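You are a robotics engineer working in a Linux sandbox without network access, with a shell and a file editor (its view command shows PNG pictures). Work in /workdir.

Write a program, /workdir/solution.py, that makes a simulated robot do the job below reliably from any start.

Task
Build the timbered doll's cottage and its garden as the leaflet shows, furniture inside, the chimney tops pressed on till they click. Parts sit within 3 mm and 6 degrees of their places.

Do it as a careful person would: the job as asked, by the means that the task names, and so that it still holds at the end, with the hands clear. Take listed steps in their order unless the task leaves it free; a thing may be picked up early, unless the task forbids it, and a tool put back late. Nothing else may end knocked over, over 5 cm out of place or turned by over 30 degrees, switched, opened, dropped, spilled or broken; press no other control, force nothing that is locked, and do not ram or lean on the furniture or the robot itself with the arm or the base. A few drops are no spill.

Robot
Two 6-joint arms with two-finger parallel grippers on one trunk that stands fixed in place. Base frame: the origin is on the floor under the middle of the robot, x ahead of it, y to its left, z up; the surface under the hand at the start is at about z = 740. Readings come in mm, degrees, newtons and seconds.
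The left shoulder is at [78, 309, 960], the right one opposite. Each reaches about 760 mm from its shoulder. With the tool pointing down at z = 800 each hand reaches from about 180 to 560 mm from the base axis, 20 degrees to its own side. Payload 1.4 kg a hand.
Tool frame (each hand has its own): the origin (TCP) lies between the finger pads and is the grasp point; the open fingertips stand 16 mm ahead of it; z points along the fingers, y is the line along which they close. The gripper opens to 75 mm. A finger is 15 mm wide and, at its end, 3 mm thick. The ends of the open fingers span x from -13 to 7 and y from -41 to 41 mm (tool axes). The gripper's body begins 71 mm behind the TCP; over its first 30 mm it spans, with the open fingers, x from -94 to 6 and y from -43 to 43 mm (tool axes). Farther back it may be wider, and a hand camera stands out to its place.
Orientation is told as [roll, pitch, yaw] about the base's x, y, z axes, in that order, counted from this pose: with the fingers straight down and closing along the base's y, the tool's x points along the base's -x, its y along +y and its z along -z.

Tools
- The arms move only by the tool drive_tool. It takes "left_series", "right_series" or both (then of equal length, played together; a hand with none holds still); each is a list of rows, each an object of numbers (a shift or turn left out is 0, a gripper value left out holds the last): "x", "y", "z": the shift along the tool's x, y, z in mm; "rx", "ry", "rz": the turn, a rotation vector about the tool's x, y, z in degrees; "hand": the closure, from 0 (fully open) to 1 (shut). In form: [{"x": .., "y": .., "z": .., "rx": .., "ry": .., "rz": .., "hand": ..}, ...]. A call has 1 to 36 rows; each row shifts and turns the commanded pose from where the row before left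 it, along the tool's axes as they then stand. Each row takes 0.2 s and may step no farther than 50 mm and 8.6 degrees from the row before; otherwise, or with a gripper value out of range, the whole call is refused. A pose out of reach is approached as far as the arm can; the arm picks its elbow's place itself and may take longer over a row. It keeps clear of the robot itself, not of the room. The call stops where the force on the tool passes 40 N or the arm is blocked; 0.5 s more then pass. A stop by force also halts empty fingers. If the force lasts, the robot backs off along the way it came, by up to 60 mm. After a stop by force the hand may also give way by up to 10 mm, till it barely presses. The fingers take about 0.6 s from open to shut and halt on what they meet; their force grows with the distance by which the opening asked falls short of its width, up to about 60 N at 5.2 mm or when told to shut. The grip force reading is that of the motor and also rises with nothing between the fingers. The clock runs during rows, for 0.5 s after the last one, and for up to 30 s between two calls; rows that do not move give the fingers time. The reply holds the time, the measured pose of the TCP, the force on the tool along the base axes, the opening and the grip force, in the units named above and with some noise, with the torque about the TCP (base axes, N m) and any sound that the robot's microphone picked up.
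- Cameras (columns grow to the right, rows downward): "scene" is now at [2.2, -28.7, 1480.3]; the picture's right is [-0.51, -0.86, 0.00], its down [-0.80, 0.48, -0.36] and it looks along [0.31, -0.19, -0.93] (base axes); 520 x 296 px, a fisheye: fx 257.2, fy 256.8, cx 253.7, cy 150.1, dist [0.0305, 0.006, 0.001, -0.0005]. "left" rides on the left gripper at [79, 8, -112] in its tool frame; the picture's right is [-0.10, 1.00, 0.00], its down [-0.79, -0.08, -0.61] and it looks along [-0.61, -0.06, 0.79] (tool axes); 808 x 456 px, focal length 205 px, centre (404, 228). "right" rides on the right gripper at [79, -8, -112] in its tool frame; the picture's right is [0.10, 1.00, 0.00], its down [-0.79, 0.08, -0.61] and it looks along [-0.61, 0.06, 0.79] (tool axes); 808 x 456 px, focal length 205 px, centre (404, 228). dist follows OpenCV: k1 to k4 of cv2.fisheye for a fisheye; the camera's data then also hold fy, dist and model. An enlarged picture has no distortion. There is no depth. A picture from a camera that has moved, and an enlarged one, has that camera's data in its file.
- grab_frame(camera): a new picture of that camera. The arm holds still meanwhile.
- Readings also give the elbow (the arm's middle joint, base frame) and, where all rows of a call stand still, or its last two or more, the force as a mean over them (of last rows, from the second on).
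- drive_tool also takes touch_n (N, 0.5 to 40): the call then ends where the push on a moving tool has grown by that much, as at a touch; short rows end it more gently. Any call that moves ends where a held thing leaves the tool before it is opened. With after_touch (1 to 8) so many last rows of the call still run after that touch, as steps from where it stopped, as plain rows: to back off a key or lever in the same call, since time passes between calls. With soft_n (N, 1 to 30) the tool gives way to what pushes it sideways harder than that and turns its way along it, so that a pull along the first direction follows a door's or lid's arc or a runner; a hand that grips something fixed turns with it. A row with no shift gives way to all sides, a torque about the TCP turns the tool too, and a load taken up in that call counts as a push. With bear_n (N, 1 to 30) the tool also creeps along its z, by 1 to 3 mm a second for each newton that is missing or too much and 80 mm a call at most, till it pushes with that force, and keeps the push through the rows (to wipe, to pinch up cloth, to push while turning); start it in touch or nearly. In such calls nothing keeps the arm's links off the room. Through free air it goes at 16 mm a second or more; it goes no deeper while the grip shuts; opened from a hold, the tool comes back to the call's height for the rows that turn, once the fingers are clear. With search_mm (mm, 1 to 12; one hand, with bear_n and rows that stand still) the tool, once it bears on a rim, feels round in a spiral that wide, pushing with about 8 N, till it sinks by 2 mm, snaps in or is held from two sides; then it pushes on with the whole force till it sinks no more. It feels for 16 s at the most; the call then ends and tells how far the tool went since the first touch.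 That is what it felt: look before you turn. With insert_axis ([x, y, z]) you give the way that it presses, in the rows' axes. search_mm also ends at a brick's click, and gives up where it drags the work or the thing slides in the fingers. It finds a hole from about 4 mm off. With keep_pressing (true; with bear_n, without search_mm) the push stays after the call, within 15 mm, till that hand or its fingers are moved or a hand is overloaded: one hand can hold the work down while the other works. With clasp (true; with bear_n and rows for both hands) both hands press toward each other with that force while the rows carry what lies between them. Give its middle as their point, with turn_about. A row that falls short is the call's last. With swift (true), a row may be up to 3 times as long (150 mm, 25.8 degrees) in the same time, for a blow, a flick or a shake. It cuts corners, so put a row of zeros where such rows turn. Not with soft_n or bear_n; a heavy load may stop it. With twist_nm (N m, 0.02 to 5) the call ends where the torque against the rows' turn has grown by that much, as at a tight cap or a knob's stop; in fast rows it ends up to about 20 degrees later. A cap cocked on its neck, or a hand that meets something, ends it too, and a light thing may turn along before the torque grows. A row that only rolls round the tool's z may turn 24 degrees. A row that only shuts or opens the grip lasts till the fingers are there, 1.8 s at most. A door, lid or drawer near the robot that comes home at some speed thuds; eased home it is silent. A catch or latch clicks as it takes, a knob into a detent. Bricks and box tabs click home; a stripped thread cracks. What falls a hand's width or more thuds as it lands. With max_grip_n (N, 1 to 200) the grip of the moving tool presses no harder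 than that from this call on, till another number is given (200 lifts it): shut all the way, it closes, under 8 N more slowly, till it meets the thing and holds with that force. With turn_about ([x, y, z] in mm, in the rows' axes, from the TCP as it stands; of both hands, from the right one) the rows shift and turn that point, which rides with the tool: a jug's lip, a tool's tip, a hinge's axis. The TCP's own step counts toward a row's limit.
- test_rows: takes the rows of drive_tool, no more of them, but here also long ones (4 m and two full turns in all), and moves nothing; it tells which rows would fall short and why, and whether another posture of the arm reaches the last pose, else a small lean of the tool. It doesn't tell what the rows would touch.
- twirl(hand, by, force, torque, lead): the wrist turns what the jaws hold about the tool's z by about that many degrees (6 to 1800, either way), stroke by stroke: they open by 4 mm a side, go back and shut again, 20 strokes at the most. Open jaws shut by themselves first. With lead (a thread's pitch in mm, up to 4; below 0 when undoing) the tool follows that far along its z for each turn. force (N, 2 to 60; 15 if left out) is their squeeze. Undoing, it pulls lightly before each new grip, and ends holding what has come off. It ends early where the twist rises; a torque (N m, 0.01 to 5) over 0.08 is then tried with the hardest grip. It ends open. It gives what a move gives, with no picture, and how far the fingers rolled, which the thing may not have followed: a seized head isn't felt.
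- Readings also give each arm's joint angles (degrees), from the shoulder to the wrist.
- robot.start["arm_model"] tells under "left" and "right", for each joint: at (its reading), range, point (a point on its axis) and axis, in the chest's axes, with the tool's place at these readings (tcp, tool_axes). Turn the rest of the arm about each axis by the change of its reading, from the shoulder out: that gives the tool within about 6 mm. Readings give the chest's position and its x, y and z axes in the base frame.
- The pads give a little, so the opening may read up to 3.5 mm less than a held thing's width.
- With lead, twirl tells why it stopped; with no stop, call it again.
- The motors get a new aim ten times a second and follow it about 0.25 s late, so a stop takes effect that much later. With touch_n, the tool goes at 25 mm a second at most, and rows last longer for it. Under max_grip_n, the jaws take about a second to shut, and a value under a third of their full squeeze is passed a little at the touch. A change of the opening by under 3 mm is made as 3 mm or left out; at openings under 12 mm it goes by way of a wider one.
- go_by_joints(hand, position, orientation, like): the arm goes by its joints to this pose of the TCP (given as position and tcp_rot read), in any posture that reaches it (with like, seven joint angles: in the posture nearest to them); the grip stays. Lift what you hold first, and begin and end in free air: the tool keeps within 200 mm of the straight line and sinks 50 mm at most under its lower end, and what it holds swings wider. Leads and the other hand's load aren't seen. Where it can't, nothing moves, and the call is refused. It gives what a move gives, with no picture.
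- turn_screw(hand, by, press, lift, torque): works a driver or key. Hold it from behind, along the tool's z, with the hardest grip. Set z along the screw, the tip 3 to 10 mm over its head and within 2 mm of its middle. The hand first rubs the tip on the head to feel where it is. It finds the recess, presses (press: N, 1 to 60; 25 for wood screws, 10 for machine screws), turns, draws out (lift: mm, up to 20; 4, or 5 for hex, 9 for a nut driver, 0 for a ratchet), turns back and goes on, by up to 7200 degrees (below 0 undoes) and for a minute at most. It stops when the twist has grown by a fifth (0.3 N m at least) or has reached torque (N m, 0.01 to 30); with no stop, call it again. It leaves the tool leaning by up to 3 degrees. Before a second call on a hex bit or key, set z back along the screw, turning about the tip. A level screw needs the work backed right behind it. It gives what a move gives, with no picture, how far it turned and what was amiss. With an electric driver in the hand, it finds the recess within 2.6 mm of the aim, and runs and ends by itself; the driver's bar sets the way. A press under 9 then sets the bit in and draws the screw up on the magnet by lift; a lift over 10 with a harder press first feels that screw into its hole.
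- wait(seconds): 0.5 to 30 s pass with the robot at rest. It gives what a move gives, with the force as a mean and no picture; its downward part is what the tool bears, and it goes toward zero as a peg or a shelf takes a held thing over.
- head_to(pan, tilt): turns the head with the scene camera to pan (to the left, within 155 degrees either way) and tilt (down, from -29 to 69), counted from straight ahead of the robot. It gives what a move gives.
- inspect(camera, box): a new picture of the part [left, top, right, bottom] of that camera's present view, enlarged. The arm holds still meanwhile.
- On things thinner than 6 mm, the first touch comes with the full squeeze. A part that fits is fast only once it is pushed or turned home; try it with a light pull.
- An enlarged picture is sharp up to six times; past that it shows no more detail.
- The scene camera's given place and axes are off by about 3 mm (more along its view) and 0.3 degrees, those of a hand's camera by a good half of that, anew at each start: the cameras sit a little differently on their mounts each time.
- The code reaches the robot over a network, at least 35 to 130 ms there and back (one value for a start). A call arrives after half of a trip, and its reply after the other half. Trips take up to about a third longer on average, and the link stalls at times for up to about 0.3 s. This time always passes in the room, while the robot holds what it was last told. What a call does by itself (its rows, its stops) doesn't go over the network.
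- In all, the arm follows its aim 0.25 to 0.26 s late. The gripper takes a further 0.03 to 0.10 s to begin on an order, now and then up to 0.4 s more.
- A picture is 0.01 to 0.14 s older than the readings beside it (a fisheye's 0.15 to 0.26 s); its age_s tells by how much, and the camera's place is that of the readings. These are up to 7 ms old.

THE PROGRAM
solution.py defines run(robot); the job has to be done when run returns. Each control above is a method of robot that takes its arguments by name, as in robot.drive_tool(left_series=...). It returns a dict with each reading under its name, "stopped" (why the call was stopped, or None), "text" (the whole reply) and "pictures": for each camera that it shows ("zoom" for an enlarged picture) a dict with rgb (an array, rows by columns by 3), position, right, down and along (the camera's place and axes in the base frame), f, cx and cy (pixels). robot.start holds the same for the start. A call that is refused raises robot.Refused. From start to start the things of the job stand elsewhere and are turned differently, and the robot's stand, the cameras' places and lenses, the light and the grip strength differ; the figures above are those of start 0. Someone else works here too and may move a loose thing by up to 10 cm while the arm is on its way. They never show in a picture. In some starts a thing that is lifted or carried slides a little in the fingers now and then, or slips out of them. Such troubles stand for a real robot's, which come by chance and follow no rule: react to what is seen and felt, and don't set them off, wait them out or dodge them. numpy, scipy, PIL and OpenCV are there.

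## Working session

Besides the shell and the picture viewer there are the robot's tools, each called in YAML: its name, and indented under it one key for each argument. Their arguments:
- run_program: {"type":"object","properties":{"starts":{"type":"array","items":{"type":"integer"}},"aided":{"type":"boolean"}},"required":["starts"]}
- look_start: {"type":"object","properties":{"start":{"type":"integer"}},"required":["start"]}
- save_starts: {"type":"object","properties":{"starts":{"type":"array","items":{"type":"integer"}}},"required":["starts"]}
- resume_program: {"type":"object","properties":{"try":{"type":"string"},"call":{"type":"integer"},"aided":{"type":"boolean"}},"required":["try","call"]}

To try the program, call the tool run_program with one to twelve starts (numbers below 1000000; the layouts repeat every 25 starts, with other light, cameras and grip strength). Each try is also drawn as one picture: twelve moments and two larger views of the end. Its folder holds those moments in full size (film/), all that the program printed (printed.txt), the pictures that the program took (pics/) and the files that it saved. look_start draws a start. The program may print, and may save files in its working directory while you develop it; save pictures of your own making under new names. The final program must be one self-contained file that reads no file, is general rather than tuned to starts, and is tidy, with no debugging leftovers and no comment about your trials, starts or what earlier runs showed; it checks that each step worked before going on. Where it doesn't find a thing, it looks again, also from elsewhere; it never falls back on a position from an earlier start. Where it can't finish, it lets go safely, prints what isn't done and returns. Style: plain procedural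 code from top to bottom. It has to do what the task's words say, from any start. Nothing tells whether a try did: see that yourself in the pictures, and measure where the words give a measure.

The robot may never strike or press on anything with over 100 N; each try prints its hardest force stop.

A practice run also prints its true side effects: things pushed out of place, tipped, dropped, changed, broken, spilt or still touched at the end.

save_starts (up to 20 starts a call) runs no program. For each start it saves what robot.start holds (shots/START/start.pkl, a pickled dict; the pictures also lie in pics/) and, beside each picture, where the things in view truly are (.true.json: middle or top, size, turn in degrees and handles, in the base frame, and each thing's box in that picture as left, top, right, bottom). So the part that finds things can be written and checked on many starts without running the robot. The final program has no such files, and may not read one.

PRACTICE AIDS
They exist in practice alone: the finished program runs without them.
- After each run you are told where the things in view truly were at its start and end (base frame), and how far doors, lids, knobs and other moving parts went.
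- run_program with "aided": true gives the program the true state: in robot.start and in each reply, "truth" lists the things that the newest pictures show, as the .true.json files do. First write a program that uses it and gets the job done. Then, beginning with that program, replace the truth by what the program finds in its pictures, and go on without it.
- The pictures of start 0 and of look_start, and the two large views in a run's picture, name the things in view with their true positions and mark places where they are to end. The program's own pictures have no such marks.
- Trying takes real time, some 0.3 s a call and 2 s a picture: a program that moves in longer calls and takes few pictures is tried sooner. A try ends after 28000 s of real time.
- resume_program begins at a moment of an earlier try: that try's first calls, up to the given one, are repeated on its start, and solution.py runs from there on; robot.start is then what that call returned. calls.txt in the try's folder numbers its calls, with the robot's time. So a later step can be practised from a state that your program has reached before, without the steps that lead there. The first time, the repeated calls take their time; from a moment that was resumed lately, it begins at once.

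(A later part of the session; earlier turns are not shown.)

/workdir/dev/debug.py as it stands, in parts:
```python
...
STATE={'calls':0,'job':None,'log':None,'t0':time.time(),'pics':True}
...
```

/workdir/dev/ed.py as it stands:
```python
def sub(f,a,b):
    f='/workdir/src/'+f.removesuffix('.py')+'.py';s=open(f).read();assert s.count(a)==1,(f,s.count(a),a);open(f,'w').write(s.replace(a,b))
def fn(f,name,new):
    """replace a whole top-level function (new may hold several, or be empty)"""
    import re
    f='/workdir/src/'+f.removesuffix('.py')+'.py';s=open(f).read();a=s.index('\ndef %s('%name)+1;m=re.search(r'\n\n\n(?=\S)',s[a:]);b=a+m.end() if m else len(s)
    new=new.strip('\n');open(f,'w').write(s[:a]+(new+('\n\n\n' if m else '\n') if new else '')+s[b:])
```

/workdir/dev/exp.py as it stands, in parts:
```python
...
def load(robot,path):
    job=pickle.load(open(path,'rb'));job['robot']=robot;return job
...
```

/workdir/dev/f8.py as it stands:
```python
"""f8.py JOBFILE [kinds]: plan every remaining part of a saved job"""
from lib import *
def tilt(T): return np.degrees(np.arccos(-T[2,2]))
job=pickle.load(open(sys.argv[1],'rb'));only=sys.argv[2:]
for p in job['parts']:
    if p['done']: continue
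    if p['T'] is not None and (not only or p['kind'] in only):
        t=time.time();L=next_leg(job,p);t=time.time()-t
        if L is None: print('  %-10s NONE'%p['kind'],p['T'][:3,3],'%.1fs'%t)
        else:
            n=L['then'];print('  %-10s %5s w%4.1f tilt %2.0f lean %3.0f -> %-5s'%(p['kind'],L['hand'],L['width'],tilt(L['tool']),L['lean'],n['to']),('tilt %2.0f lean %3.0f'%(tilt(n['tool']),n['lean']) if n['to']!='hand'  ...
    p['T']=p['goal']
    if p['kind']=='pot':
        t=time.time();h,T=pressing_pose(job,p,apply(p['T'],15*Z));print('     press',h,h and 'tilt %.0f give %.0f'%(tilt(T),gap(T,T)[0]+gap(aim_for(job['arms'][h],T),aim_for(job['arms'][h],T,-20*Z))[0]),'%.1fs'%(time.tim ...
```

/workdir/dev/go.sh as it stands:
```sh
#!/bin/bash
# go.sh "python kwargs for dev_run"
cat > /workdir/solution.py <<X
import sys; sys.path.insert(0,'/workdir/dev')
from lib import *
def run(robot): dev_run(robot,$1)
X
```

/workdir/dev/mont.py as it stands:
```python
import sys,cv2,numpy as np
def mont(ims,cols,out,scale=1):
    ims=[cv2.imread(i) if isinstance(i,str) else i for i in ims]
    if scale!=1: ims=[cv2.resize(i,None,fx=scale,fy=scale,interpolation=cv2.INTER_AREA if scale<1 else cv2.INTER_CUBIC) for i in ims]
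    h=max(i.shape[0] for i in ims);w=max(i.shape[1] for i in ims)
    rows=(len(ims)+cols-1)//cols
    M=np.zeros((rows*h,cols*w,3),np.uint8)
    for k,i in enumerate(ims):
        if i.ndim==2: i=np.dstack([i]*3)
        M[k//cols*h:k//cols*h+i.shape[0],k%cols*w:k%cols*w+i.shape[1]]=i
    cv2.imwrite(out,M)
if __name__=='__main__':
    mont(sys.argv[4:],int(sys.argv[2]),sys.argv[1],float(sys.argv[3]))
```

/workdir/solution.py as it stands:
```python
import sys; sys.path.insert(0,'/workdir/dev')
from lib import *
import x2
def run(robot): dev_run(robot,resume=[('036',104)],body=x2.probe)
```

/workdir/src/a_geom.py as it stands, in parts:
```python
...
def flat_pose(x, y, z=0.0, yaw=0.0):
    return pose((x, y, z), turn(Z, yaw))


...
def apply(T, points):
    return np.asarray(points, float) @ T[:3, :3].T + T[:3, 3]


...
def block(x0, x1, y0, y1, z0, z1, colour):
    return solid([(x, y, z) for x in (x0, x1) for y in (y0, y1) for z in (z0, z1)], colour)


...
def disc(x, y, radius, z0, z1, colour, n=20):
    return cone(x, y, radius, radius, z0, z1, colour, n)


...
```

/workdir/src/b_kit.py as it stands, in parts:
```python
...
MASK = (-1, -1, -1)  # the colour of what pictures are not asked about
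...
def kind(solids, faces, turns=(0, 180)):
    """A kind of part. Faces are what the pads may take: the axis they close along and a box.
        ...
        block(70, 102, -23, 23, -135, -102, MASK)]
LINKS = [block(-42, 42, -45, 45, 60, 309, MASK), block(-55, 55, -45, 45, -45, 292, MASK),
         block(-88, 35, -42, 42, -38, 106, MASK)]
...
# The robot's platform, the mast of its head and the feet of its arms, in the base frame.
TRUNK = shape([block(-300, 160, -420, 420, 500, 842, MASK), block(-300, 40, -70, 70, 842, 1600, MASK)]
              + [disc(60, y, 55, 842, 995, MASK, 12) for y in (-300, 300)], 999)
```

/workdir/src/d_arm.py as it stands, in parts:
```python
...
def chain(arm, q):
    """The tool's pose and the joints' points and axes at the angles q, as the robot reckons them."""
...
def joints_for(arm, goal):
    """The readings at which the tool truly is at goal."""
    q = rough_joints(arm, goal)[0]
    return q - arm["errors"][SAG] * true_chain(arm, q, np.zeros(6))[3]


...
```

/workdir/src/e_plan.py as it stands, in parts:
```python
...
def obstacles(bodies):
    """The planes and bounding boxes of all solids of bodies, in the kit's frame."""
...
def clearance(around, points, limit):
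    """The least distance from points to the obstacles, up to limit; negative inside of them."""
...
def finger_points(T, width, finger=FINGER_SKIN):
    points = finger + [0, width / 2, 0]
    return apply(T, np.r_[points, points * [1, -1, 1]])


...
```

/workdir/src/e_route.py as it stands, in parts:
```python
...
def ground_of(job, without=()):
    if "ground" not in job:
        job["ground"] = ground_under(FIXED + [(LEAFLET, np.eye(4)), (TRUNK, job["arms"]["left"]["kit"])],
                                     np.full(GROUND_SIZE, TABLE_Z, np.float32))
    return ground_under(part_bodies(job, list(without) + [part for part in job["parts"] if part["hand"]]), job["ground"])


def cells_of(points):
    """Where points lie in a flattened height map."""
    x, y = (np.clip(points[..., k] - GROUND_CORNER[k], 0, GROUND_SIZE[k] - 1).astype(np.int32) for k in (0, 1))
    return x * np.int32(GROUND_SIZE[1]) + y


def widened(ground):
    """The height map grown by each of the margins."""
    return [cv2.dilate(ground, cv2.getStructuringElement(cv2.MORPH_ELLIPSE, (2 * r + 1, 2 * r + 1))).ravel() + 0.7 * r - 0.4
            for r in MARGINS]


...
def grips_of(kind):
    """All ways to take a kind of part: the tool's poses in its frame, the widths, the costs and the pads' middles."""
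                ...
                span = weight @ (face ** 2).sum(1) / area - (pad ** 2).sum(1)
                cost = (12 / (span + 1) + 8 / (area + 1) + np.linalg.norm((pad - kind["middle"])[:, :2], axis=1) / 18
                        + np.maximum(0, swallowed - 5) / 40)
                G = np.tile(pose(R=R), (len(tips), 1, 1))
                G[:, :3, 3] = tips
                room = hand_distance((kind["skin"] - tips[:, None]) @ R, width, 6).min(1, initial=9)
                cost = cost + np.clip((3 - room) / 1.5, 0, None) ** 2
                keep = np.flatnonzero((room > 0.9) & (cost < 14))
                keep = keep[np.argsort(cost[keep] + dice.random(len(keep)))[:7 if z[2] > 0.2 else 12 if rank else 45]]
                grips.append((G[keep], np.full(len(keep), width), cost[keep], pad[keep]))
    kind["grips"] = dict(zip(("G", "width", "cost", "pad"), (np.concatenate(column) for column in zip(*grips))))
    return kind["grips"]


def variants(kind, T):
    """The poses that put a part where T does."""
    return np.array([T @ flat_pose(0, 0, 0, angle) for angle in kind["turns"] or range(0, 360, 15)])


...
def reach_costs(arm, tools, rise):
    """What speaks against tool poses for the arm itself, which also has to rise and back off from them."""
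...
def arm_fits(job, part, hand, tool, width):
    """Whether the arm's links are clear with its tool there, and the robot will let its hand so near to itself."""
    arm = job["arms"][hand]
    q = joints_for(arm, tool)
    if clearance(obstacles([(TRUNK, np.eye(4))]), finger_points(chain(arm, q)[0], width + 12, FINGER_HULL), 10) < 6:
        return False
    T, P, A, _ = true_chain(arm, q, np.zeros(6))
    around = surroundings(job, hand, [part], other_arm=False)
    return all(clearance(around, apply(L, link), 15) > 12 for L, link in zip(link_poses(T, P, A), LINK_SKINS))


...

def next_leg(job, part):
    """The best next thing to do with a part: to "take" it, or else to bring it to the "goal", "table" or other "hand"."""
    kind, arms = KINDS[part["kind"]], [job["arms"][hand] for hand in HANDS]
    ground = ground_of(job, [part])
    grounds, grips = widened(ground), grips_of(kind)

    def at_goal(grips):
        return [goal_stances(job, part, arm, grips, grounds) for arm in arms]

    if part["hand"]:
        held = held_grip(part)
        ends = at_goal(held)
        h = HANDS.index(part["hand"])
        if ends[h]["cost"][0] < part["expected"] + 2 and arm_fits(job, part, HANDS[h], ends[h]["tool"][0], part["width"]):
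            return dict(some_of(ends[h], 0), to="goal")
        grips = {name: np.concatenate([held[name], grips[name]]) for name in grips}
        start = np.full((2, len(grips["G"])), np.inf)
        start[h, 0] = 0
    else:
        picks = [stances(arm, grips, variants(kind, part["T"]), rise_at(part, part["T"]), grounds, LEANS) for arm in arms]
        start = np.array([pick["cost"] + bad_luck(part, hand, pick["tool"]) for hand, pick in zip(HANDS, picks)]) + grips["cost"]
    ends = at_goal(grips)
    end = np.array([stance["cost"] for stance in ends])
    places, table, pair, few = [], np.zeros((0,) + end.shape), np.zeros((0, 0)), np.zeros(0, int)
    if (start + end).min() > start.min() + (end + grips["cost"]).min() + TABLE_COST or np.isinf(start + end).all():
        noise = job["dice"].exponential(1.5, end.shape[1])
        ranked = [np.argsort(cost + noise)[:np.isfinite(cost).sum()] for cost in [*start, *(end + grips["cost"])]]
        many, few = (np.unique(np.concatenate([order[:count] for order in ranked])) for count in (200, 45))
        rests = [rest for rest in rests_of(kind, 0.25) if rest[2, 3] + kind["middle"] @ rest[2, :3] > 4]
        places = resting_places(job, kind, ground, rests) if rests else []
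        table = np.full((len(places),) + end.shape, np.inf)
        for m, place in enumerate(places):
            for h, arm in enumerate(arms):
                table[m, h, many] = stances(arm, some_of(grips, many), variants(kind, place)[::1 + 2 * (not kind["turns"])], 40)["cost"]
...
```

```bash
cd /workdir && cat > dev/t.py <<'E'
from ed import *
sub('b_kit','disc(60, y, 55, 842, 995, MASK, 12)','disc(60, y, 48, 842, 985, MASK, 12)')
sub('b_kit','block(-42, 42, -45, 45, 60, 309, MASK)','block(-42, 42, -45, 45, 85, 309, MASK)')
from lib import *
job=pickle.load(open(sorted(glob.glob('runs/034_start5/job*.pkl'),key=lambda f:int(f.split('job')[-1][:-4]))[1],'rb'))
i=14
for p in job['parts'][:i]: p['T']=p['goal']
part=job['parts'][i];kind=KINDS[part['kind']];grips=grips_of(kind);grounds=widened(ground_of(job,[part]));arm=job['arms']['left']
tools=(variants(kind,part['T'])[None]@grips['G'][:,None]).reshape(-1,4,4);W=np.repeat(grips['width'],24)
c=reach_costs(arm,tools,25);k=np.flatnonzero(np.isfinite(c));print(len(k))
res=[]
for j in k:
    P=apply(tools[j],PALM_SWEEP);a=P[:,2]-grounds[3][cells_of(P)];F=apply(tools[j],FINGER_SWEEP+np.sign(FINGER_SWEEP[:,1:2])*W[j]/2*Y);b=F[:,2]-grounds[0][cells_of(F)]
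    res.append((min(a.min(),b.min()),W[j],tools[j][:3,2],tools[j][:3,0],a.min(),PALM_SWEEP[a.argmin()],b.min(),F[b.argmin()]))
for r in sorted(res,key=lambda r:-r[0])[:8]: print(*[np.round(x,2) for x in r])
print([(p['kind'],p['T'][:3,3].round()) for p in job['parts'][14:]])
E
python3 dev/t.py;  python3 dev/f9.py $(ls runs/034_start0/job*.pkl | sort -V | sed -n 2p) 15 16 17
```

```text
250
-3.22 15 [-0.33  0.16 -0.93] [-0.9   0.23  0.36] 1.77 [-96.  44. -61.] -3.22 [-253.97   26.18   -2.92]
-16.42 12 [-0.38 -0.01 -0.93] [ 0.21  0.97 -0.1 ] -15.43 [-71.76 -28.47 -61.  ] -16.42 [-291.95  -57.01   79.8 ]
-16.42 12 [-0.38 -0.01 -0.93] [ 0.21  0.97 -0.1 ] -15.43 [-71.76 -28.47 -61.  ] -16.42 [-291.95  -57.01   79.8 ]
-29.93 12 [-0.38 -0.01 -0.93] [ 0.21  0.97 -0.1 ] -15.63 [-71.76 -28.47 -61.  ] -29.93 [-287.16  -33.67   66.15]
-29.93 12 [-0.38 -0.01 -0.93] [ 0.21  0.97 -0.1 ] -15.63 [-71.76 -28.47 -61.  ] -29.93 [-287.16  -33.67   66.15]
-32.03 12 [-0.38 -0.01 -0.93] [ 0.21  0.97 -0.1 ] -17.77 [-71.76 -28.47 -61.  ] -32.03 [-287.29  -30.82   64.03]
-32.03 12 [-0.38 -0.01 -0.93] [ 0.21  0.97 -0.1 ] -17.77 [-71.76 -28.47 -61.  ] -32.03 [-287.29  -30.82   64.03]
-32.76 15 [-0.09  0.09 -0.99] [-0.96  0.26  0.11] -32.76 [  7. -44. -61.] 0.32 [-254.22   26.02    0.62]
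[('pot', array([-269.,   24.,   -2.])), ('pot', array([-171., -207.,    6.])), ('barrel', array([-184., -182.,   -0.])), ('tree', array([-168., -219.,    3.])), ('fence', array([-156.,   55.,    0.])), ('fence', array([-156.,  -55.,    0.]))]
pot [-120.53 -273.24    5.98] up [ 0.12 -0.99  0.  ] 838 [589.93 -77.03 747.41]
  left pick reach 0 room 0 fits 0 | goal reach 119 room 55 fits 55 tilts [70, 80, 90, 100]
  right pick reach 421 room 156 fits 156 | goal reach 231 room 86 fits 86 tilts [40, 50, 60, 70, 80, 90]
barrel [-245.31   63.53    0.7 ] up [0. 0. 1.] 838 [589.93 -77.03 747.41]
  left pick reach 287 room 256 fits 232 | goal reach 27 room 0 fits 0 tilts []
  right pick reach 287 room 256 fits 230 | goal reach 279 room 66 fits 66 tilts [20, 30, 40, 50]
tree [-217.48 -250.76   10.41] up [-0.99  0.14 -0.08] 1114 [589.93 -77.03 747.41]
  left pick reach 39 room 2 fits 1 | goal reach 168 room 93 fits 93 tilts [40, 50, 60, 70]
  right pick reach 385 room 337 fits 337 | goal reach 68 room 27 fits 27 tilts [60, 70]
```

```bash
cd /workdir && cat > dev/t.py <<'E'
from ed import *
sub('e_route','''[:7 if z[2] > 0.2 else 12 if rank else 45]]''','''[:7 if z[2] > 0.2 else 12 if rank and kind["turns"] else 45]]''')
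sub('e_route','''def next_leg(job, part):
    """The best next thing to do with a part: to "take" it, or else to bring it to the "goal", "table" or other "hand"."""
''','''def next_leg(job, part):
    """The best next thing to do with a part: to "take" it, or else to bring it to the "goal", "table" or other "hand"."""
    for thorough in (False, True, True, True):
        leg = plan_route(job, part, thorough)
        if leg:
            return leg
        if thorough and not part["hand"] and not KINDS[part["kind"]]["turns"]:
            part["T"] = part["T"] @ flat_pose(0, 0, 0, 5)
    return None


def plan_route(job, part, thorough):
    """The first leg of the cheapest route. Changes of grip are weighed if they promise much, or if asked to be thorough."""
''')
sub('e_route','''    if (start + end).min() > start.min() + (end + grips["cost"]).min() + TABLE_COST or np.isinf(start + end).all():
''','''    if np.isinf(start).all():
        return None
    if thorough or not (start + end).min() < start.min() + (end + grips["cost"]).min() + TABLE_COST:
''')
E
python3 dev/t.py; python3 dev/f8.py runs/036_start14/job104.pkl barrel; for s in 5 0; do python3 dev/f8.py $(ls runs/034_start$s/job*.pkl | sort -V | sed -n 2p) pot barrel tree | grep -v press; done; dev/go.sh ""
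```

```text
     press right tilt 9 give 57 1.0s
     press right tilt 9 give 55 0.2s
  barrel     right w21.2 tilt  2 lean   0 -> table tilt  0 lean   0 total 13.0 (3.9 -inf) 1.3s [-266.  -58.   -8.]
  pot        NONE [-268.71   23.79   -2.32] 3.7s
  pot        right w15.0 tilt  4 lean   0 -> table tilt  9 lean   0 total 14.9 (1.6 -inf) 0.9s [-171. -207.    6.]
  barrel     right w21.2 tilt  8 lean   0 -> goal  tilt 10 lean   0 total 2.7 (2.2 0.4) 0.4s [-184. -182.   -0.]
  tree       right w32.2 tilt 17 lean   0 -> goal  tilt 60 lean   0 total 6.1 (4.2 1.8) 0.3s [-168. -219.    3.]
  pot        right w12.0 tilt  7 lean   0 -> goal  tilt 90 lean   0 total 7.3 (3.4 3.4) 0.8s [-226.  -13.    6.]
  pot        right w12.0 tilt 20 lean   0 -> goal  tilt 70 lean   0 total 6.6 (3.0 3.0) 0.2s [-121. -273.    6.]
  barrel     right w21.2 tilt 30 lean   0 -> goal  tilt 30 lean   0 total 3.9 (2.1 1.4) 0.4s [-245.   64.    1.]
  tree       right w 7.0 tilt 15 lean   0 -> hand                   total 14.1 (1.2 -inf) 0.7s [-217. -251.   10.]
```

```bash
cd /workdir && cat > dev/t.py <<'E'
from lib import *
job=pickle.load(open(sorted(glob.glob('runs/034_start5/job*.pkl'),key=lambda f:int(f.split('job')[-1][:-4]))[1],'rb'))
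i=14
for p in job['parts'][:i]: p['T']=p['goal']
part=job['parts'][i];kind=KINDS[part['kind']];grips=grips_of(kind);grounds=widened(ground_of(job,[part]))
for hand,arm in job['arms'].items():
  for spin in (0,5,10):
    tools=(variants(kind,part['T']@flat_pose(0,0,0,spin))[None]@grips['G'][:,None]).reshape(-1,4,4);W=np.repeat(grips['width'],24)
    c=reach_costs(arm,tools,25);k=np.flatnonzero(np.isfinite(c))
    res=[]
    for j in k:
        P=apply(tools[j],PALM_SWEEP);a=P[:,2]-grounds[3][cells_of(P)];F=apply(tools[j],FINGER_SWEEP+np.sign(FINGER_SWEEP[:,1:2])*W[j]/2*Y);b=F[:,2]-grounds[0][cells_of(F)]
        res.append((min(a.min(),b.min()),W[j],tools[j][:3,2],a.min(),PALM_SWEEP[a.argmin()],b.min(),F[b.argmin()],clearance(obstacles([(TRUNK, np.eye(4))]), finger_points(chain(arm, joints_for(arm,tools[j]))[0], W[j] + 12, FINGER_HULL), 20)))
    for r in sorted(res,key=lambda r:-r[0])[:2]: print(hand,spin,*[np.round(x,2) for x in r])
m=grips['width']==15;print(np.c_[grips['G'][m][:,:3,3],grips['cost'][m]][::3].round(1).tolist())
E
python3 dev/t.py
```

```text
left 0 3.42 15 [-0.33  0.16 -0.93] 4.81 [-96.  44. -61.] 3.42 [-254.76   24.96    3.72] -6.69
left 0 2.8 15 [-0.33  0.16 -0.93] 4.19 [-96.  44. -61.] 2.8 [-251.88   24.2     3.1 ] -3.79
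left 5 3.94 15 [-0.25  0.14 -0.96] 14.35 [-96.  44. -61.] 3.94 [-275.34    5.1    -4.76] -7.11
left 5 3.58 15 [-0.25  0.14 -0.96] 13.99 [-96.  44. -61.] 3.58 [-272.42    4.31   -5.12] -4.16
left 10 3.73 15 [-0.17  0.11 -0.98] 23.43 [-96.  44. -61.] 3.73 [-272.3     4.27   -4.97] -4.45
left 10 3.24 15 [-0.17  0.11 -0.98] 22.94 [-96.  44. -61.] 3.24 [-272.39    4.33   -5.46] -4.55
right 0 3.42 15 [-0.33  0.16 -0.93] 4.81 [-96.  44. -61.] 3.42 [-254.76   24.96    3.72] -8.82
right 0 2.8 15 [-0.33  0.16 -0.93] 4.19 [-96.  44. -61.] 2.8 [-251.88   24.2     3.1 ] -5.83
right 5 3.94 15 [-0.25  0.14 -0.96] 14.35 [-96.  44. -61.] 3.94 [-275.34    5.1    -4.76] -9.27
right 5 3.58 15 [-0.25  0.14 -0.96] 13.99 [-96.  44. -61.] 3.58 [-272.42    4.31   -5.12] -6.22
right 10 3.73 15 [-0.17  0.11 -0.98] 23.43 [-96.  44. -61.] 3.73 [-272.3     4.27   -4.97] -6.67
right 10 3.24 15 [-0.17  0.11 -0.98] 22.94 [-96.  44. -61.] 3.24 [-272.39    4.33   -5.46] -6.76
[[-3.0, 3.0, 7.5, 0.7], [-12.0, 3.0, 7.5, 1.1], [-3.0, 0.0, 7.5, 0.8], [-6.0, 6.0, 7.5, 0.8], [-6.0, -3.0, 7.5, 1.0], [-11.5, 3.0, 7.5, 1.0], [-12.0, -3.0, 7.5, 1.5], [-9.0, 0.0, 7.5, 0.8], [-14.5, 0.0, 7.5, 1.4], [-3.0, -3.0, 7.5, 1.0], [-11.5, -3.0, 7.5, 1.4], [-12.0, 0.0, 7.5, 1.1], [-11.5, -6.0, 7.5, 1.9], [-14.5, -3.0, 7.5, 1.9], [-14.5, 3.0, 7.5, 1.5], [-8.5, 0.0, 7.5, 0.8], [-6.0, -6.0, 7.5, 0.8], [-12.0, 0.0, 7.5, 1.1], [-3.0, -3.0, 7.5, 0.7], [-8.5, -3.0, 7.5, 0.8], [-9.0, 0.0, 7.5, 0.8], [-6.0, 0.0, 7.5, 0.8], [-12.0, -6.0, 7.5, 1.3], [-9.0, -6.0, 7.5, 0.9], [-15.0, 0.0, 7.5, 1.5], [-12.0, -3.0, 7.5, 1.1], [-12.0, -3.0, 7.5, 1.1], [-12.0, 3.0, 7.5, 1.5], [-9.0, 6.0, 7.5, 1.5], [-12.0, 6.0, 7.5, 2.1]]
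```

```bash
cd /workdir && cat > dev/t.py <<'E'
from ed import *
sub('b_kit','block(-300, 160, -420, 420, 500, 842, MASK)','block(-300, 160, -420, 420, 785, 842, MASK), block(-300, 130, -420, 420, 500, 785, MASK),\n              ')
sub('b_kit','''              , block(-300, 40, -70, 70, 842, 1600, MASK)]
              + [disc''','''               block(-300, 40, -70, 70, 842, 1600, MASK)] + [disc''')
sub('e_route','FINGER_HULL), 10) < 6:','FINGER_HULL), 10) < 4:')
E
python3 dev/t.py; tail -3 src/b_kit.py; python3 dev/f8.py $(ls runs/034_start5/job*.pkl | sort -V | sed -n 2p) pot | grep -v press
```

```text
# The robot's platform, the mast of its head and the feet of its arms, in the base frame.
TRUNK = shape([block(-300, 160, -420, 420, 785, 842, MASK), block(-300, 130, -420, 420, 500, 785, MASK),
               block(-300, 40, -70, 70, 842, 1600, MASK)] + [disc(60, y, 48, 842, 985, MASK, 12) for y in (-300, 300)], 999)
  pot         left w15.0 tilt 22 lean   0 -> table tilt  9 lean   0 total 17.7 (1.6 -inf) 1.7s [-269.   24.   -2.]
  pot        right w15.0 tilt  4 lean   0 -> table tilt  9 lean   0 total 14.9 (1.6 -inf) 0.8s [-171. -207.    6.]
```

run_program:
  starts: [5,0,1,14,12,8]

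```text
start 5: the program ran to its end; ended at 753 s after 414 calls; force stops 0; side effects: none; picture: runs/038_start5/film.png
truly, at the start (base frame, mm): long wall panel middle [478.0, 152.0, 778.0], turned -90.0 degrees; red door panel middle [426.0, 240.0, 778.0], turned -90.0 degrees; side wall panel middle [374.0, 120.0, 778.0], turned -90.0 degrees; window panel middle [374.0, 240.0, 778.0], turned -90.0 degrees; side wall panel middle [426.0, 120.0, 778.0], turned -90.0 degrees; window panel middle [322.0, 102.0, 778.0], turned -90.0 degrees; brick fireplace middle [425.0, 192.0, 772.0], turned -99.0 degrees; stair flight middle [463.0, 276.0, 773.0], turned -37.0 degrees; loft floor middle [233.0, 110.0, 763.0], turned 76.0 degrees; gable panel middle [318.0, -295.0, 774.0], turned -90.0 degrees; gable panel middle [370.0, -295.0, 774.0], turned -90.0 degrees; attic cot middle [387.0, -447.0, 757.0], turned 106.0 degrees; slate roof middle [450.0, -330.0, 788.0], turned -90.0 degrees; chimney stack middle [271.0, -416.0, 764.0], turned -54.0 degrees; picket fence middle [288.0, -25.0, 763.0], turned -90.0 degrees; picket fence middle [288.0, -135.0, 763.0], turned -90.0 degrees
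truly, at the end (base frame, mm): long wall panel middle [484.0, -80.0, 792.0], turned -90.0 degrees; red door panel middle [404.0, -80.0, 792.0], turned -90.0 degrees; side wall panel middle [444.0, -150.0, 792.0], turned 180.0 degrees; window panel middle [404.0, -125.0, 792.0], turned -90.0 degrees; side wall panel middle [444.0, -10.0, 792.0], turned 0.0 degrees; window panel middle [404.0, -36.0, 792.0], turned -90.0 degrees; brick fireplace middle [445.0, -121.0, 786.0], turned -91.0 degrees; stair flight middle [458.0, -52.0, 787.0], turned -90.0 degrees; loft floor middle [233.0, 110.0, 763.0], turned 76.0 degrees; attic cot middle [387.0, -447.0, 757.0], turned 106.0 degrees; slate roof middle [450.0, -330.0, 788.0], turned -90.0 degrees; chimney stack middle [271.0, -416.0, 764.0], turned -54.0 degrees; picket fence middle [288.0, -25.0, 763.0], turned -90.0 degrees; tiny apple tree middle [280.0, -333.0, 760.0], turned 8.0 degrees; chimney top middle [173.0, -63.0, 746.0], turned 168.0 degrees; brown project board middle [350.0, -80.0, 751.0], turned -90.0 degrees
advance: the right arm fell short of its aim
advance: no clear way for the right arm
advance: no clear way for the right arm
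advance: no clear way for the right arm
advance: no clear way for the right arm
advance: no clear way for the right arm
advance: no clear way for the right arm
advance: no clear way for the right arm
advance: no clear way for the right arm
advance: no clear way for the right arm
advance: no clear way for the right arm
advance: no clear way for the right arm
advance: no clear way for the right arm
advance: no clear way for the right arm
advance: no clear way for the right arm
advance: no clear way for the right arm
advance: no clear way for the right arm
advance: no clear way for the right arm
advance: no clear way for the right arm
advance: no clear way for the right arm
advance: no clear way for the right arm
advance: no clear way for the right arm
advance: no clear way for the right arm
advance: no clear way for the right arm
park: no clear way for the right arm
Not done: loft, cot, gable, gable, roof, chimney, pot, pot, barrel, tree, fence, fence

start 0: the program ran to its end; ended at 1247 s after 700 calls; force stops 0; side effects: none; picture: runs/038_start0/film.png
truly, at the start (base frame, mm): long wall panel middle [628.0, 152.0, 778.0], turned -90.0 degrees; red door panel middle [576.0, 240.0, 778.0], turned -90.0 degrees; side wall panel middle [524.0, 120.0, 778.0], turned -90.0 degrees; window panel middle [524.0, 240.0, 778.0], turned -90.0 degrees; side wall panel middle [576.0, 120.0, 778.0], turned -90.0 degrees; window panel middle [472.0, 102.0, 778.0], turned -90.0 degrees; brick fireplace middle [514.0, 304.0, 772.0], turned -99.0 degrees; stair flight middle [404.0, 326.0, 764.0], turned 161.0 degrees; loft floor middle [392.0, 155.0, 763.0], turned -90.0 degrees; gable panel middle [468.0, -295.0, 774.0], turned -90.0 degrees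; gable panel middle [520.0, -295.0, 774.0], turned -90.0 degrees; attic cot middle [331.0, -411.0, 755.0], turned -20.0 degrees; slate roof middle [600.0, -330.0, 788.0], turned -90.0 degrees; chimney stack middle [390.0, -439.0, 764.0], turned 139.0 degrees; picket fence middle [438.0, -25.0, 763.0], turned -90.0 degrees; picket fence middle [438.0, -135.0, 763.0], turned -90.0 degrees
truly, at the end (base frame, mm): long wall panel middle [663.0, 167.0, 753.0], turned -90.0 degrees; red door panel middle [576.0, 240.0, 778.0], turned -90.0 degrees; side wall panel middle [524.0, 120.0, 778.0], turned -90.0 degrees; window panel middle [524.0, 240.0, 778.0], turned -90.0 degrees; side wall panel middle [576.0, 120.0, 778.0], turned -90.0 degrees; window panel middle [472.0, 102.0, 778.0], turned -90.0 degrees; brick fireplace middle [593.0, -121.0, 786.0], turned -89.0 degrees; stair flight middle [608.0, -51.0, 787.0], turned -90.0 degrees; loft floor middle [392.0, 155.0, 763.0], turned -90.0 degrees; gable panel middle [468.0, -295.0, 774.0], turned -90.0 degrees; gable panel middle [520.0, -295.0, 774.0], turned -90.0 degrees; attic cot middle [331.0, -411.0, 755.0], turned -20.0 degrees; slate roof middle [600.0, -330.0, 788.0], turned -90.0 degrees; chimney stack middle [390.0, -439.0, 764.0], turned 139.0 degrees; picket fence middle [438.0, -25.0, 763.0], turned -90.0 degrees; picket fence middle [438.0, -135.0, 763.0], turned -90.0 degrees
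advance: the left arm was stopped: stopped in row 7 (left hand): the held thing left the tool; the commanded pose is now the measured one
advance: the left arm was stopped: stopped in row 7 (left hand): the held thing left the tool; the commanded pose is now the measured one
advance: the left arm was stopped: stopped in row 7 (left hand): the held thing left the tool; the commanded pose is now the measured one
Not done: long wall, side wall, side wall, door, window, window, loft, cot, gable, gable, roof, chimney, pot, pot, barrel, tree, fence, fence

start 1: the program ran to its end; ended at 3818 s after 1532 calls; force stops 0; side effects: cottage stack on the floor; cottage pot b on the floor; cottage pot a is still touched; cottage tree is still touched; picture: runs/038_start1/film.png
truly, at the start (base frame, mm): long wall panel middle [578.0, 302.0, 778.0], turned -90.0 degrees; red door panel middle [526.0, 390.0, 778.0], turned -90.0 degrees; side wall panel middle [474.0, 270.0, 778.0], turned -90.0 degrees; window panel middle [474.0, 390.0, 778.0], turned -90.0 degrees; side wall panel middle [526.0, 270.0, 778.0], turned -90.0 degrees; window panel middle [422.0, 252.0, 778.0], turned -90.0 degrees; brick fireplace middle [540.0, 441.0, 772.0], turned 38.0 degrees; stair flight middle [419.0, 437.0, 773.0], turned 165.0 degrees; loft floor middle [342.0, 305.0, 763.0], turned -90.0 degrees; gable panel middle [418.0, -145.0, 774.0], turned -90.0 degrees; gable panel middle [470.0, -145.0, 774.0], turned -90.0 degrees; attic cot middle [292.0, -301.0, 757.0], turned 88.0 degrees; slate roof middle [538.0, -316.0, 783.0], turned -147.0 degrees; chimney stack middle [371.0, -84.0, 764.0], turned -34.0 degrees; picket fence middle [388.0, 125.0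, 763.0], turned -90.0 degrees; picket fence middle [388.0, 15.0, 763.0], turned -90.0 degrees
truly, at the end (base frame, mm): red door panel middle [504.0, 70.0, 792.0], turned 90.0 degrees; side wall panel middle [544.0, 0.0, 792.0], turned 0.0 degrees; window panel middle [504.0, 25.0, 792.0], turned 90.0 degrees; window panel middle [504.0, 115.0, 792.0], turned -90.0 degrees; loft floor middle [544.0, 69.0, 835.0], turned -90.0 degrees; gable panel middle [544.0, -1.0, 851.0], turned -180.0 degrees; slate roof middle [544.0, 68.0, 860.0], turned -90.0 degrees; chimney stack middle [-497.0, 1060.0, 15.0], turned 32.0 degrees; picket fence middle [388.0, 125.0, 763.0], turned -90.0 degrees; picket fence middle [420.0, 58.0, 767.0], turned 8.0 degrees; tiny apple tree middle [230.0, -422.0, 971.0], turned 55.0 degrees; rain butt middle [507.0, -33.0, 775.0], turned -176.0 degrees; chimney top middle [356.0, -3.0, 1064.0], turned 106.0 degrees; brown project board middle [450.0, 70.0, 751.0], turned -90.0 degrees; cottage base middle [516.0, 70.0, 787.0], turned -90.0 degrees
the left arm
recover: the left arm fell short of its aim
advance: no clear way for the left arm
recover: the left arm fell short of its aim
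advance: no clear way for the left arm
recover: the left arm fell short of its aim
advance: no clear way for the left arm
recover: the left arm fell short of its aim
advance: no clear way for the left arm
recover: the left arm fell short of its aim
advance: no clear way for the left arm
recover: the left arm fell short of its aim
advance: no clear way for the left arm
recover: the left arm fell short of its aim
advance: no clear way for the left arm
recover: the left arm fell short of its aim
advance: no clear way for the left arm
recover: the left arm fell short of its aim
advance: no clear way for the left arm
recover: the left arm fell short of its aim
advance: no clear way for the left arm
recover: the left arm fell short of its aim
advance: no clear way for the left arm
recover: the left arm fell short of its aim
advance: no clear way for the left arm
recover: the left arm fell short of its aim
advance: no clear way for the left arm
recover: the left arm fell short of its aim
advance: no clear way for the left arm
recover: the left arm fell short of its aim
advance: no clear way for the left arm
recover: the left arm fell short of its aim
advance: no clear way for the left arm
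recover: the left arm fell short of its aim
advance: no clear way for the left arm
recover: the left arm fell short of its aim
advance: no clear way for the left arm
recover: the left arm fell short of its aim
advance: no clear way for the left arm
recover: the left arm fell short of its aim
advance: no clear way for the left arm
recover: the left arm fell short of its aim
advance: no clear way for the left arm
recover: the left arm fell short of its aim
advance: no clear way for the left arm
recover: the left arm fell short of its aim
advance: no clear way for the left arm
recover: the left arm fell short of its aim
advance: no clear way for the left arm
recover: the left arm fell short of its aim
advance: no clear way for the left arm
recover: the left arm fell short of its aim
advance: no clear way for the left arm
recover: the left arm fell short of its aim
advance: no clear way for the left arm
recover: the left arm fell short of its aim
advance: no clear way for the left arm
recover: the left arm fell short of its aim
park: no clear way for the left arm
recover: the left arm fell short of its aim
Not done: pot, pot, tree, fence, fence

start 14: the program ran to its end; ended at 4087 s after 2290 calls; force stops 0; side effects: none; picture: runs/038_start14/film.png
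truly, at the start (base frame, mm): long wall panel middle [478.0, 102.0, 778.0], turned -90.0 degrees; red door panel middle [426.0, 190.0, 778.0], turned -90.0 degrees; side wall panel middle [374.0, 70.0, 778.0], turned -90.0 degrees; window panel middle [374.0, 190.0, 778.0], turned -90.0 degrees; side wall panel middle [426.0, 70.0, 778.0], turned -90.0 degrees; window panel middle [322.0, 52.0, 778.0], turned -90.0 degrees; brick fireplace middle [475.0, 228.0, 772.0], turned 139.0 degrees; stair flight middle [189.0, -15.0, 773.0], turned -170.0 degrees; loft floor middle [266.0, 251.0, 763.0], turned -178.0 degrees; gable panel middle [318.0, -345.0, 774.0], turned -90.0 degrees; gable panel middle [370.0, -345.0, 774.0], turned -90.0 degrees; attic cot middle [333.0, -442.0, 757.0], turned -73.0 degrees; slate roof middle [434.0, -491.0, 788.0], turned 89.0 degrees; chimney stack middle [232.0, -400.0, 764.0], turned 141.0 degrees; picket fence middle [288.0, -75.0, 763.0], turned -90.0 degrees; picket fence middle [288.0, -185.0, 763.0], turned -90.0 degrees
truly, at the end (base frame, mm): red door panel middle [404.0, -130.0, 792.0], turned -90.0 degrees; side wall panel middle [444.0, -200.0, 792.0], turned 180.0 degrees; window panel middle [404.0, -175.0, 792.0], turned -90.0 degrees; window panel middle [404.0, -85.0, 792.0], turned -90.0 degrees; loft floor middle [444.0, -130.0, 835.0], turned -90.0 degrees; gable panel middle [444.0, -200.0, 851.0], turned -180.0 degrees; slate roof middle [444.0, -130.0, 860.0], turned 90.0 degrees; chimney stack middle [316.0, -164.0, 763.0], turned 74.0 degrees; picket fence middle [344.0, -78.0, 777.0], turned -90.0 degrees; picket fence middle [344.0, -182.0, 777.0], turned -90.0 degrees; tiny apple tree middle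 [417.0, -22.0, 798.0], turned 74.0 degrees; rain butt middle [307.0, -497.0, 760.0], turned -85.0 degrees; chimney top middle [328.0, -178.0, 767.0], turned 98.0 degrees; chimney top middle [251.0, 10.0, 755.0], turned 176.0 degrees; brown project board middle [350.0, -130.0, 751.0], turned -90.0 degrees; cottage base middle [416.0, -130.0, 787.0], turned -90.0 degrees
advance: the right arm fell short of its aim
advance: the right arm fell short of its aim
advance: the right arm fell short of its aim
advance: the stair cannot be made out in the hand
advance: the stair cannot be made out in the hand
advance: the stair cannot be made out in the hand
advance: the pot cannot be made out in the hand
advance: the pot cannot be made out in the hand
advance: the pot cannot be made out in the hand
advance: the pot cannot be made out in the hand
advance: the pot cannot be made out in the hand
advance: the pot cannot be made out in the hand
advance: the pot cannot be made out in the hand
advance: the pot cannot be made out in the hand
advance: the pot cannot be made out in the hand
advance: the pot cannot be made out in the hand
advance: the pot cannot be made out in the hand
advance: the pot cannot be made out in the hand
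advance: the pot cannot be made out in the hand
advance: the pot cannot be made out in the hand
advance: the right arm fell short of its aim
advance: the right arm was stopped: stopped in row 1 (right hand): the held thing left the tool; the commanded pose is now the measured one
advance: the barrel cannot be made out in the hand
advance: the barrel cannot be made out in the hand
advance: the barrel cannot be made out in the hand
advance: the barrel cannot be made out in the hand
advance: the barrel cannot be made out in the hand
advance: the barrel cannot be made out in the hand
advance: the barrel cannot be made out in the hand
advance: the barrel cannot be made out in the hand
advance: the barrel cannot be made out in the hand
advance: the barrel cannot be made out in the hand
advance: the barrel cannot be made out in the hand
advance: the barrel cannot be made out in the hand
advance: the barrel cannot be made out in the hand
advance: the barrel cannot be made out in the hand
put_away: the barrel cannot be made out in the hand
put_away: the barrel cannot be made out in the hand
put_away: the barrel cannot be made out in the hand
advance: no clear way for the right arm
advance: no clear way for the right arm
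advance: no clear way for the right arm
Not done: pot, pot, barrel

start 12: the program ran to its end; ended at 1148 s after 573 calls; force stops 0; side effects: none; picture: runs/038_start12/film.png
truly, at the start (base frame, mm): long wall panel middle [628.0, 252.0, 778.0], turned -90.0 degrees; red door panel middle [576.0, 340.0, 778.0], turned -90.0 degrees; side wall panel middle [524.0, 220.0, 778.0], turned -90.0 degrees; window panel middle [524.0, 340.0, 778.0], turned -90.0 degrees; side wall panel middle [576.0, 220.0, 778.0], turned -90.0 degrees; window panel middle [472.0, 202.0, 778.0], turned -90.0 degrees; brick fireplace middle [493.0, 340.0, 772.0], turned 177.0 degrees; stair flight middle [695.0, 306.0, 749.0], turned -116.0 degrees; loft floor middle [392.0, 255.0, 763.0], turned -90.0 degrees; gable panel middle [468.0, -195.0, 774.0], turned -90.0 degrees; gable panel middle [520.0, -195.0, 774.0], turned -90.0 degrees; attic cot middle [413.0, -243.0, 757.0], turned -37.0 degrees; slate roof middle [598.0, -339.0, 787.0], turned 163.0 degrees; chimney stack middle [446.0, -383.0, 755.0], turned -102.0 degrees; picket fence middle [438.0, 75.0, 763.0], turned -90.0 degrees; picket fence middle [438.0, -35.0, 763.0], turned -90.0 degrees
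truly, at the end (base frame, mm): long wall panel middle [628.0, 252.0, 778.0], turned -90.0 degrees; red door panel middle [576.0, 340.0, 778.0], turned -90.0 degrees; side wall panel middle [524.0, 220.0, 778.0], turned -90.0 degrees; window panel middle [524.0, 340.0, 778.0], turned -90.0 degrees; side wall panel middle [576.0, 220.0, 778.0], turned -90.0 degrees; window panel middle [472.0, 202.0, 778.0], turned -90.0 degrees; brick fireplace middle [493.0, 340.0, 772.0], turned 177.0 degrees; stair flight middle [695.0, 306.0, 749.0], turned -116.0 degrees; loft floor middle [392.0, 255.0, 763.0], turned -90.0 degrees; gable panel middle [468.0, -195.0, 774.0], turned -90.0 degrees; gable panel middle [520.0, -195.0, 774.0], turned -90.0 degrees; attic cot middle [413.0, -243.0, 757.0], turned -37.0 degrees; slate roof middle [598.0, -339.0, 787.0], turned 163.0 degrees; chimney stack middle [446.0, -383.0, 755.0], turned -102.0 degrees; picket fence middle [438.0, 75.0, 763.0], turned -90.0 degrees; picket fence middle [438.0, -35.0, 763.0], turned -90.0 degrees
Not done: stair, fireplace, long wall, side wall, side wall, door, window, window, loft, cot, gable, gable, roof, chimney, pot, pot, barrel, tree, fence, fence

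start 8: the program ran to its end; ended at 2728 s after 1394 calls; force stops 0; side effects: none; picture: runs/038_start8/film.png
truly, at the start (base frame, mm): long wall panel middle [478.0, 152.0, 778.0], turned -90.0 degrees; red door panel middle [426.0, 240.0, 778.0], turned -90.0 degrees; side wall panel middle [374.0, 120.0, 778.0], turned -90.0 degrees; window panel middle [374.0, 240.0, 778.0], turned -90.0 degrees; side wall panel middle [426.0, 120.0, 778.0], turned -90.0 degrees; window panel middle [322.0, 102.0, 778.0], turned -90.0 degrees; brick fireplace middle [339.0, 179.0, 772.0], turned -87.0 degrees; stair flight middle [309.0, 296.0, 773.0], turned -117.0 degrees; loft floor middle [242.0, 155.0, 763.0], turned -90.0 degrees; gable panel middle [318.0, -295.0, 774.0], turned -90.0 degrees; gable panel middle [370.0, -295.0, 774.0], turned -90.0 degrees; attic cot middle [211.0, -342.0, 757.0], turned 64.0 degrees; slate roof middle [428.0, -428.0, 783.0], turned 179.0 degrees; chimney stack middle [214.0, -498.0, 755.0], turned 102.0 degrees; picket fence middle [288.0, -25.0, 763.0], turned -90.0 degrees; picket fence middle [288.0, -135.0, 763.0], turned -90.0 degrees
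truly, at the end (base frame, mm): red door panel middle [404.0, -79.0, 792.0], turned -90.0 degrees; side wall panel middle [444.0, -150.0, 792.0], turned 180.0 degrees; window panel middle [404.0, -125.0, 792.0], turned -90.0 degrees; window panel middle [404.0, -35.0, 792.0], turned -90.0 degrees; loft floor middle [445.0, -80.0, 835.0], turned -90.0 degrees; gable panel middle [444.0, -149.0, 851.0], turned -180.0 degrees; slate roof middle [444.0, -79.0, 860.0], turned -90.0 degrees; chimney stack middle [444.0, -127.0, 906.0], turned -90.0 degrees; picket fence middle [344.0, -27.0, 777.0], turned -90.0 degrees; picket fence middle [344.0, -132.0, 777.0], turned -90.0 degrees; tiny apple tree middle [416.0, 26.0, 798.0], turned 93.0 degrees; rain butt middle [408.0, -183.0, 775.0], turned -121.0 degrees; chimney top middle [237.0, 135.0, 755.0], turned 133.0 degrees; brown project board middle [350.0, -80.0, 751.0], turned -90.0 degrees
advance: the right arm fell short of its aim
advance: no clear way for the left arm
advance: the pot cannot be made out in the hand
advance: the pot cannot be made out in the hand
advance: the pot cannot be made out in the hand
advance: the pot cannot be made out in the hand
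advance: the pot cannot be made out in the hand
advance: the pot cannot be made out in the hand
advance: the pot cannot be made out in the hand
advance: the pot cannot be made out in the hand
advance: the pot cannot be made out in the hand
advance: the pot cannot be made out in the hand
advance: the pot cannot be made out in the hand
advance: the pot cannot be made out in the hand
advance: the pot cannot be made out in the hand
advance: the pot cannot be made out in the hand
advance: the pot cannot be made out in the hand
advance: the pot cannot be made out in the hand
advance: the pot cannot be made out in the hand
advance: the pot cannot be made out in the hand
put_away: the pot cannot be made out in the hand
put_away: the pot cannot be made out in the hand
put_away: the pot cannot be made out in the hand
advance: the pot cannot be made out in the hand
advance: the pot cannot be made out in the hand
advance: the pot cannot be made out in the hand
advance: the pot cannot be made out in the hand
advance: the pot cannot be made out in the hand
advance: the pot cannot be made out in the hand
advance: the pot cannot be made out in the hand
advance: the pot cannot be made out in the hand
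advance: the pot cannot be made out in the hand
advance: the pot cannot be made out in the hand
advance: the pot cannot be made out in the hand
advance: the pot cannot be made out in the hand
advance: the pot cannot be made out in the hand
advance: the pot cannot be made out in the hand
advance: the pot cannot be made out in the hand
advance: the pot cannot be made out in the hand
advance: the pot cannot be made out in the hand
advance: the pot cannot be made out in the hand
advance: the pot cannot be made out in the hand
advance: the pot cannot be made out in the hand
advance: the pot cannot be made out in the hand
put_away: the pot cannot be made out in the hand
advance: the right arm fell short of its aim
advance: the right arm fell short of its aim
Not done: pot, pot
```

```bash
cd /workdir && cat >> dev/debug.py <<'E'
import builtins
def print(*a,**k):
    if STATE['log'] is not None and 'file' not in k: return builtins.print('%4d'%STATE['calls'],'PRINT',*a,file=STATE['log'],flush=True)
    builtins.print(*a,**k)
E
sed -i '/DEBUG("   MISHAP"/d' src/y_run.py
grep -h "REPLY" runs/038_start*/log.txt | sed 's/^ *[0-9]* *//; s/row[s]* [0-9, ]*//g; s/short by.*//' | sort | uniq -c | sort -rn | cut -c1-220; for s in 5 1 14 8; do echo == $s; grep -m3 -B3 "fell short" runs/038_start$s/log.txt | cut -c1-250; done
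```

```text
     73 REPLY left None ['left hand out of reach, approached as far as the arm can: (: joint 4 at its end (1 is at the shoulder); 
     11 REPLY right None ["right hand out of reach, approached as far as the arm can: (: the arm would meet the robot's body; 
      3 REPLY left stopped in (left hand): the held thing left the tool; the commanded pose is now the measured one ['stopped in (left hand): the held thing left the tool; the commanded pose is now the measured one']
      2 REPLY left None ["left hand out of reach, approached as far as the arm can: (: the arm would meet the robot's body; 
      1 REPLY right stopped in (right hand): the held thing left the tool; the commanded pose is now the measured one ['stopped in (right hand): the held thing left the tool; the commanded pose is now the measured one']
      1 REPLY right None ['heard: thud']
      1 REPLY right None ['heard: snap']
      1 REPLY left None ['heard: thud, thud, thud, thud']
      1 REPLY left None ['heard: thud']
      1 REPLY left None ['heard: snap']
== 5
 406 loft take right w5.0 tilt 20 lean 0 total 0.9 at [-212.  190.   -1.] then goal tilt 20 lean 0 cost 0.2 sunk 4
 412    last look 0.86 [0.13 0.19 0.63] [ 0.05  0.16 -0.11]
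 414    REPLY right None ["right hand out of reach, approached as far as the arm can: row 3 (row 3: the arm would meet the robot's body; short by 4.0 mm and 0.0 degrees)"]
 414    MISHAP advance the right arm fell short of its aim
== 1
1016    last look 0.40 [ 0.45 -0.02  0.04] [-0.15  0.13  0.14]
1017    REPLY left None ["left hand out of reach, approached as far as the arm can: row 6 (row 6: the arm would meet the robot's body; short by 5.0 mm and 0.0 degrees)"]
1018    REPLY left None ["left hand out of reach, approached as far as the arm can: row 1 (row 1: the arm would meet the robot's body; short by 7.0 mm and 0.0 degrees)"]
1018    MISHAP advance the left arm fell short of its aim
--
1438 tree take right w7.0 tilt 7 lean 0 total 14.1 at [-270. -150.    3.] then table tilt 8 lean 0 cost 0.5 sunk None
1438    MISHAP advance no clear way for the left arm
1439    REPLY left None ['left hand out of reach, approached as far as the arm can: row 3 (row 3: joint 4 at its end (1 is at the shoulder); short by 5.0 mm and 0.0 degrees)']
1439    MISHAP recover the left arm fell short of its aim
1439 tree take left w7.0 tilt 13 lean 0 total 14.1 at [-270. -150.    3.] then table tilt 7 lean 0 cost 0.5 sunk None
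1440    MISHAP advance no clear way for the left arm
1441    REPLY left None ['left hand out of reach, approached as far as the arm can: row 2 (row 2: joint 4 at its end (1 is at the shoulder); short by 4.0 mm and 0.0 degrees)']
1441    MISHAP recover the left arm fell short of its aim
== 14
 121    close_on [-0.19  0.44  0.91] [-0.02  0.22  0.08]
 122    grip 17.6 18 57.9
 123    REPLY right None ["right hand out of reach, approached as far as the arm can: row 3 (row 3: the arm would meet the robot's body; short by 7.0 mm and 0.0 degrees)"]
 123    MISHAP advance the right arm fell short of its aim
 123 stair goal  tilt 10 lean 0 cost 0.9 sunk 4
 123 SAVED held clock 227 real 210 cpu 60
 124    REPLY right None ["right hand out of reach, approached as far as the arm can: row 2 (row 2: the arm would meet the robot's body; short by 7.0 mm and 1.0 degrees)"]
 124    MISHAP advance the right arm fell short of its aim
 124 stair goal  tilt 10 lean 0 cost 2.0 sunk 4
 124 SAVED held clock 229 real 211 cpu 60
 125    REPLY right None ["right hand out of reach, approached as far as the arm can: row 1 (row 1: the arm would meet the robot's body; short by 5.0 mm and 2.0 degrees)"]
 125    MISHAP advance the right arm fell short of its aim
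== 8
 459 SAVED loft clock 837 real 644 cpu 125
 459 cot take right w2.4 tilt 0 lean 0 total 12.3 at [-234. -262.   -0.] then table tilt 0 lean 0 cost 0.0 sunk None
 460    REPLY right None ["right hand out of reach, approached as far as the arm can: row 20 (row 20: the arm would meet the robot's body; short by 9.0 mm and 1.0 degrees)"]
 460    MISHAP advance the right arm fell short of its aim
--
1229 tree take right w32.2 tilt 26 lean 0 total 7.5 at [-229.  -73.    3.] then goal tilt 60 lean 0 cost 2.6 sunk 11.6
1236    last look 0.61 [ 0.24  0.28 -0.25] [ 0.16 -0.05 -0.02]
1238    REPLY right None ["right hand out of reach, approached as far as the arm can: row 4 (row 4: the arm would meet the robot's body; short by 3.0 mm and 0.0 degrees)"]
1238    MISHAP advance the right arm fell short of its aim
--
1251    last look 0.62 [-0.01 -0.   -0.14] [-0.07 -0.17  0.07]
1253    close_on [-1.65  2.29 -4.13] [ 0.11 -0.3  -0.01]
1254    REPLY right None ["right hand out of reach, approached as far as the arm can: row 5 (row 5: the arm would meet the robot's body; short by 4.0 mm and 0.0 degrees)"]
1254    MISHAP advance the right arm fell short of its aim
```

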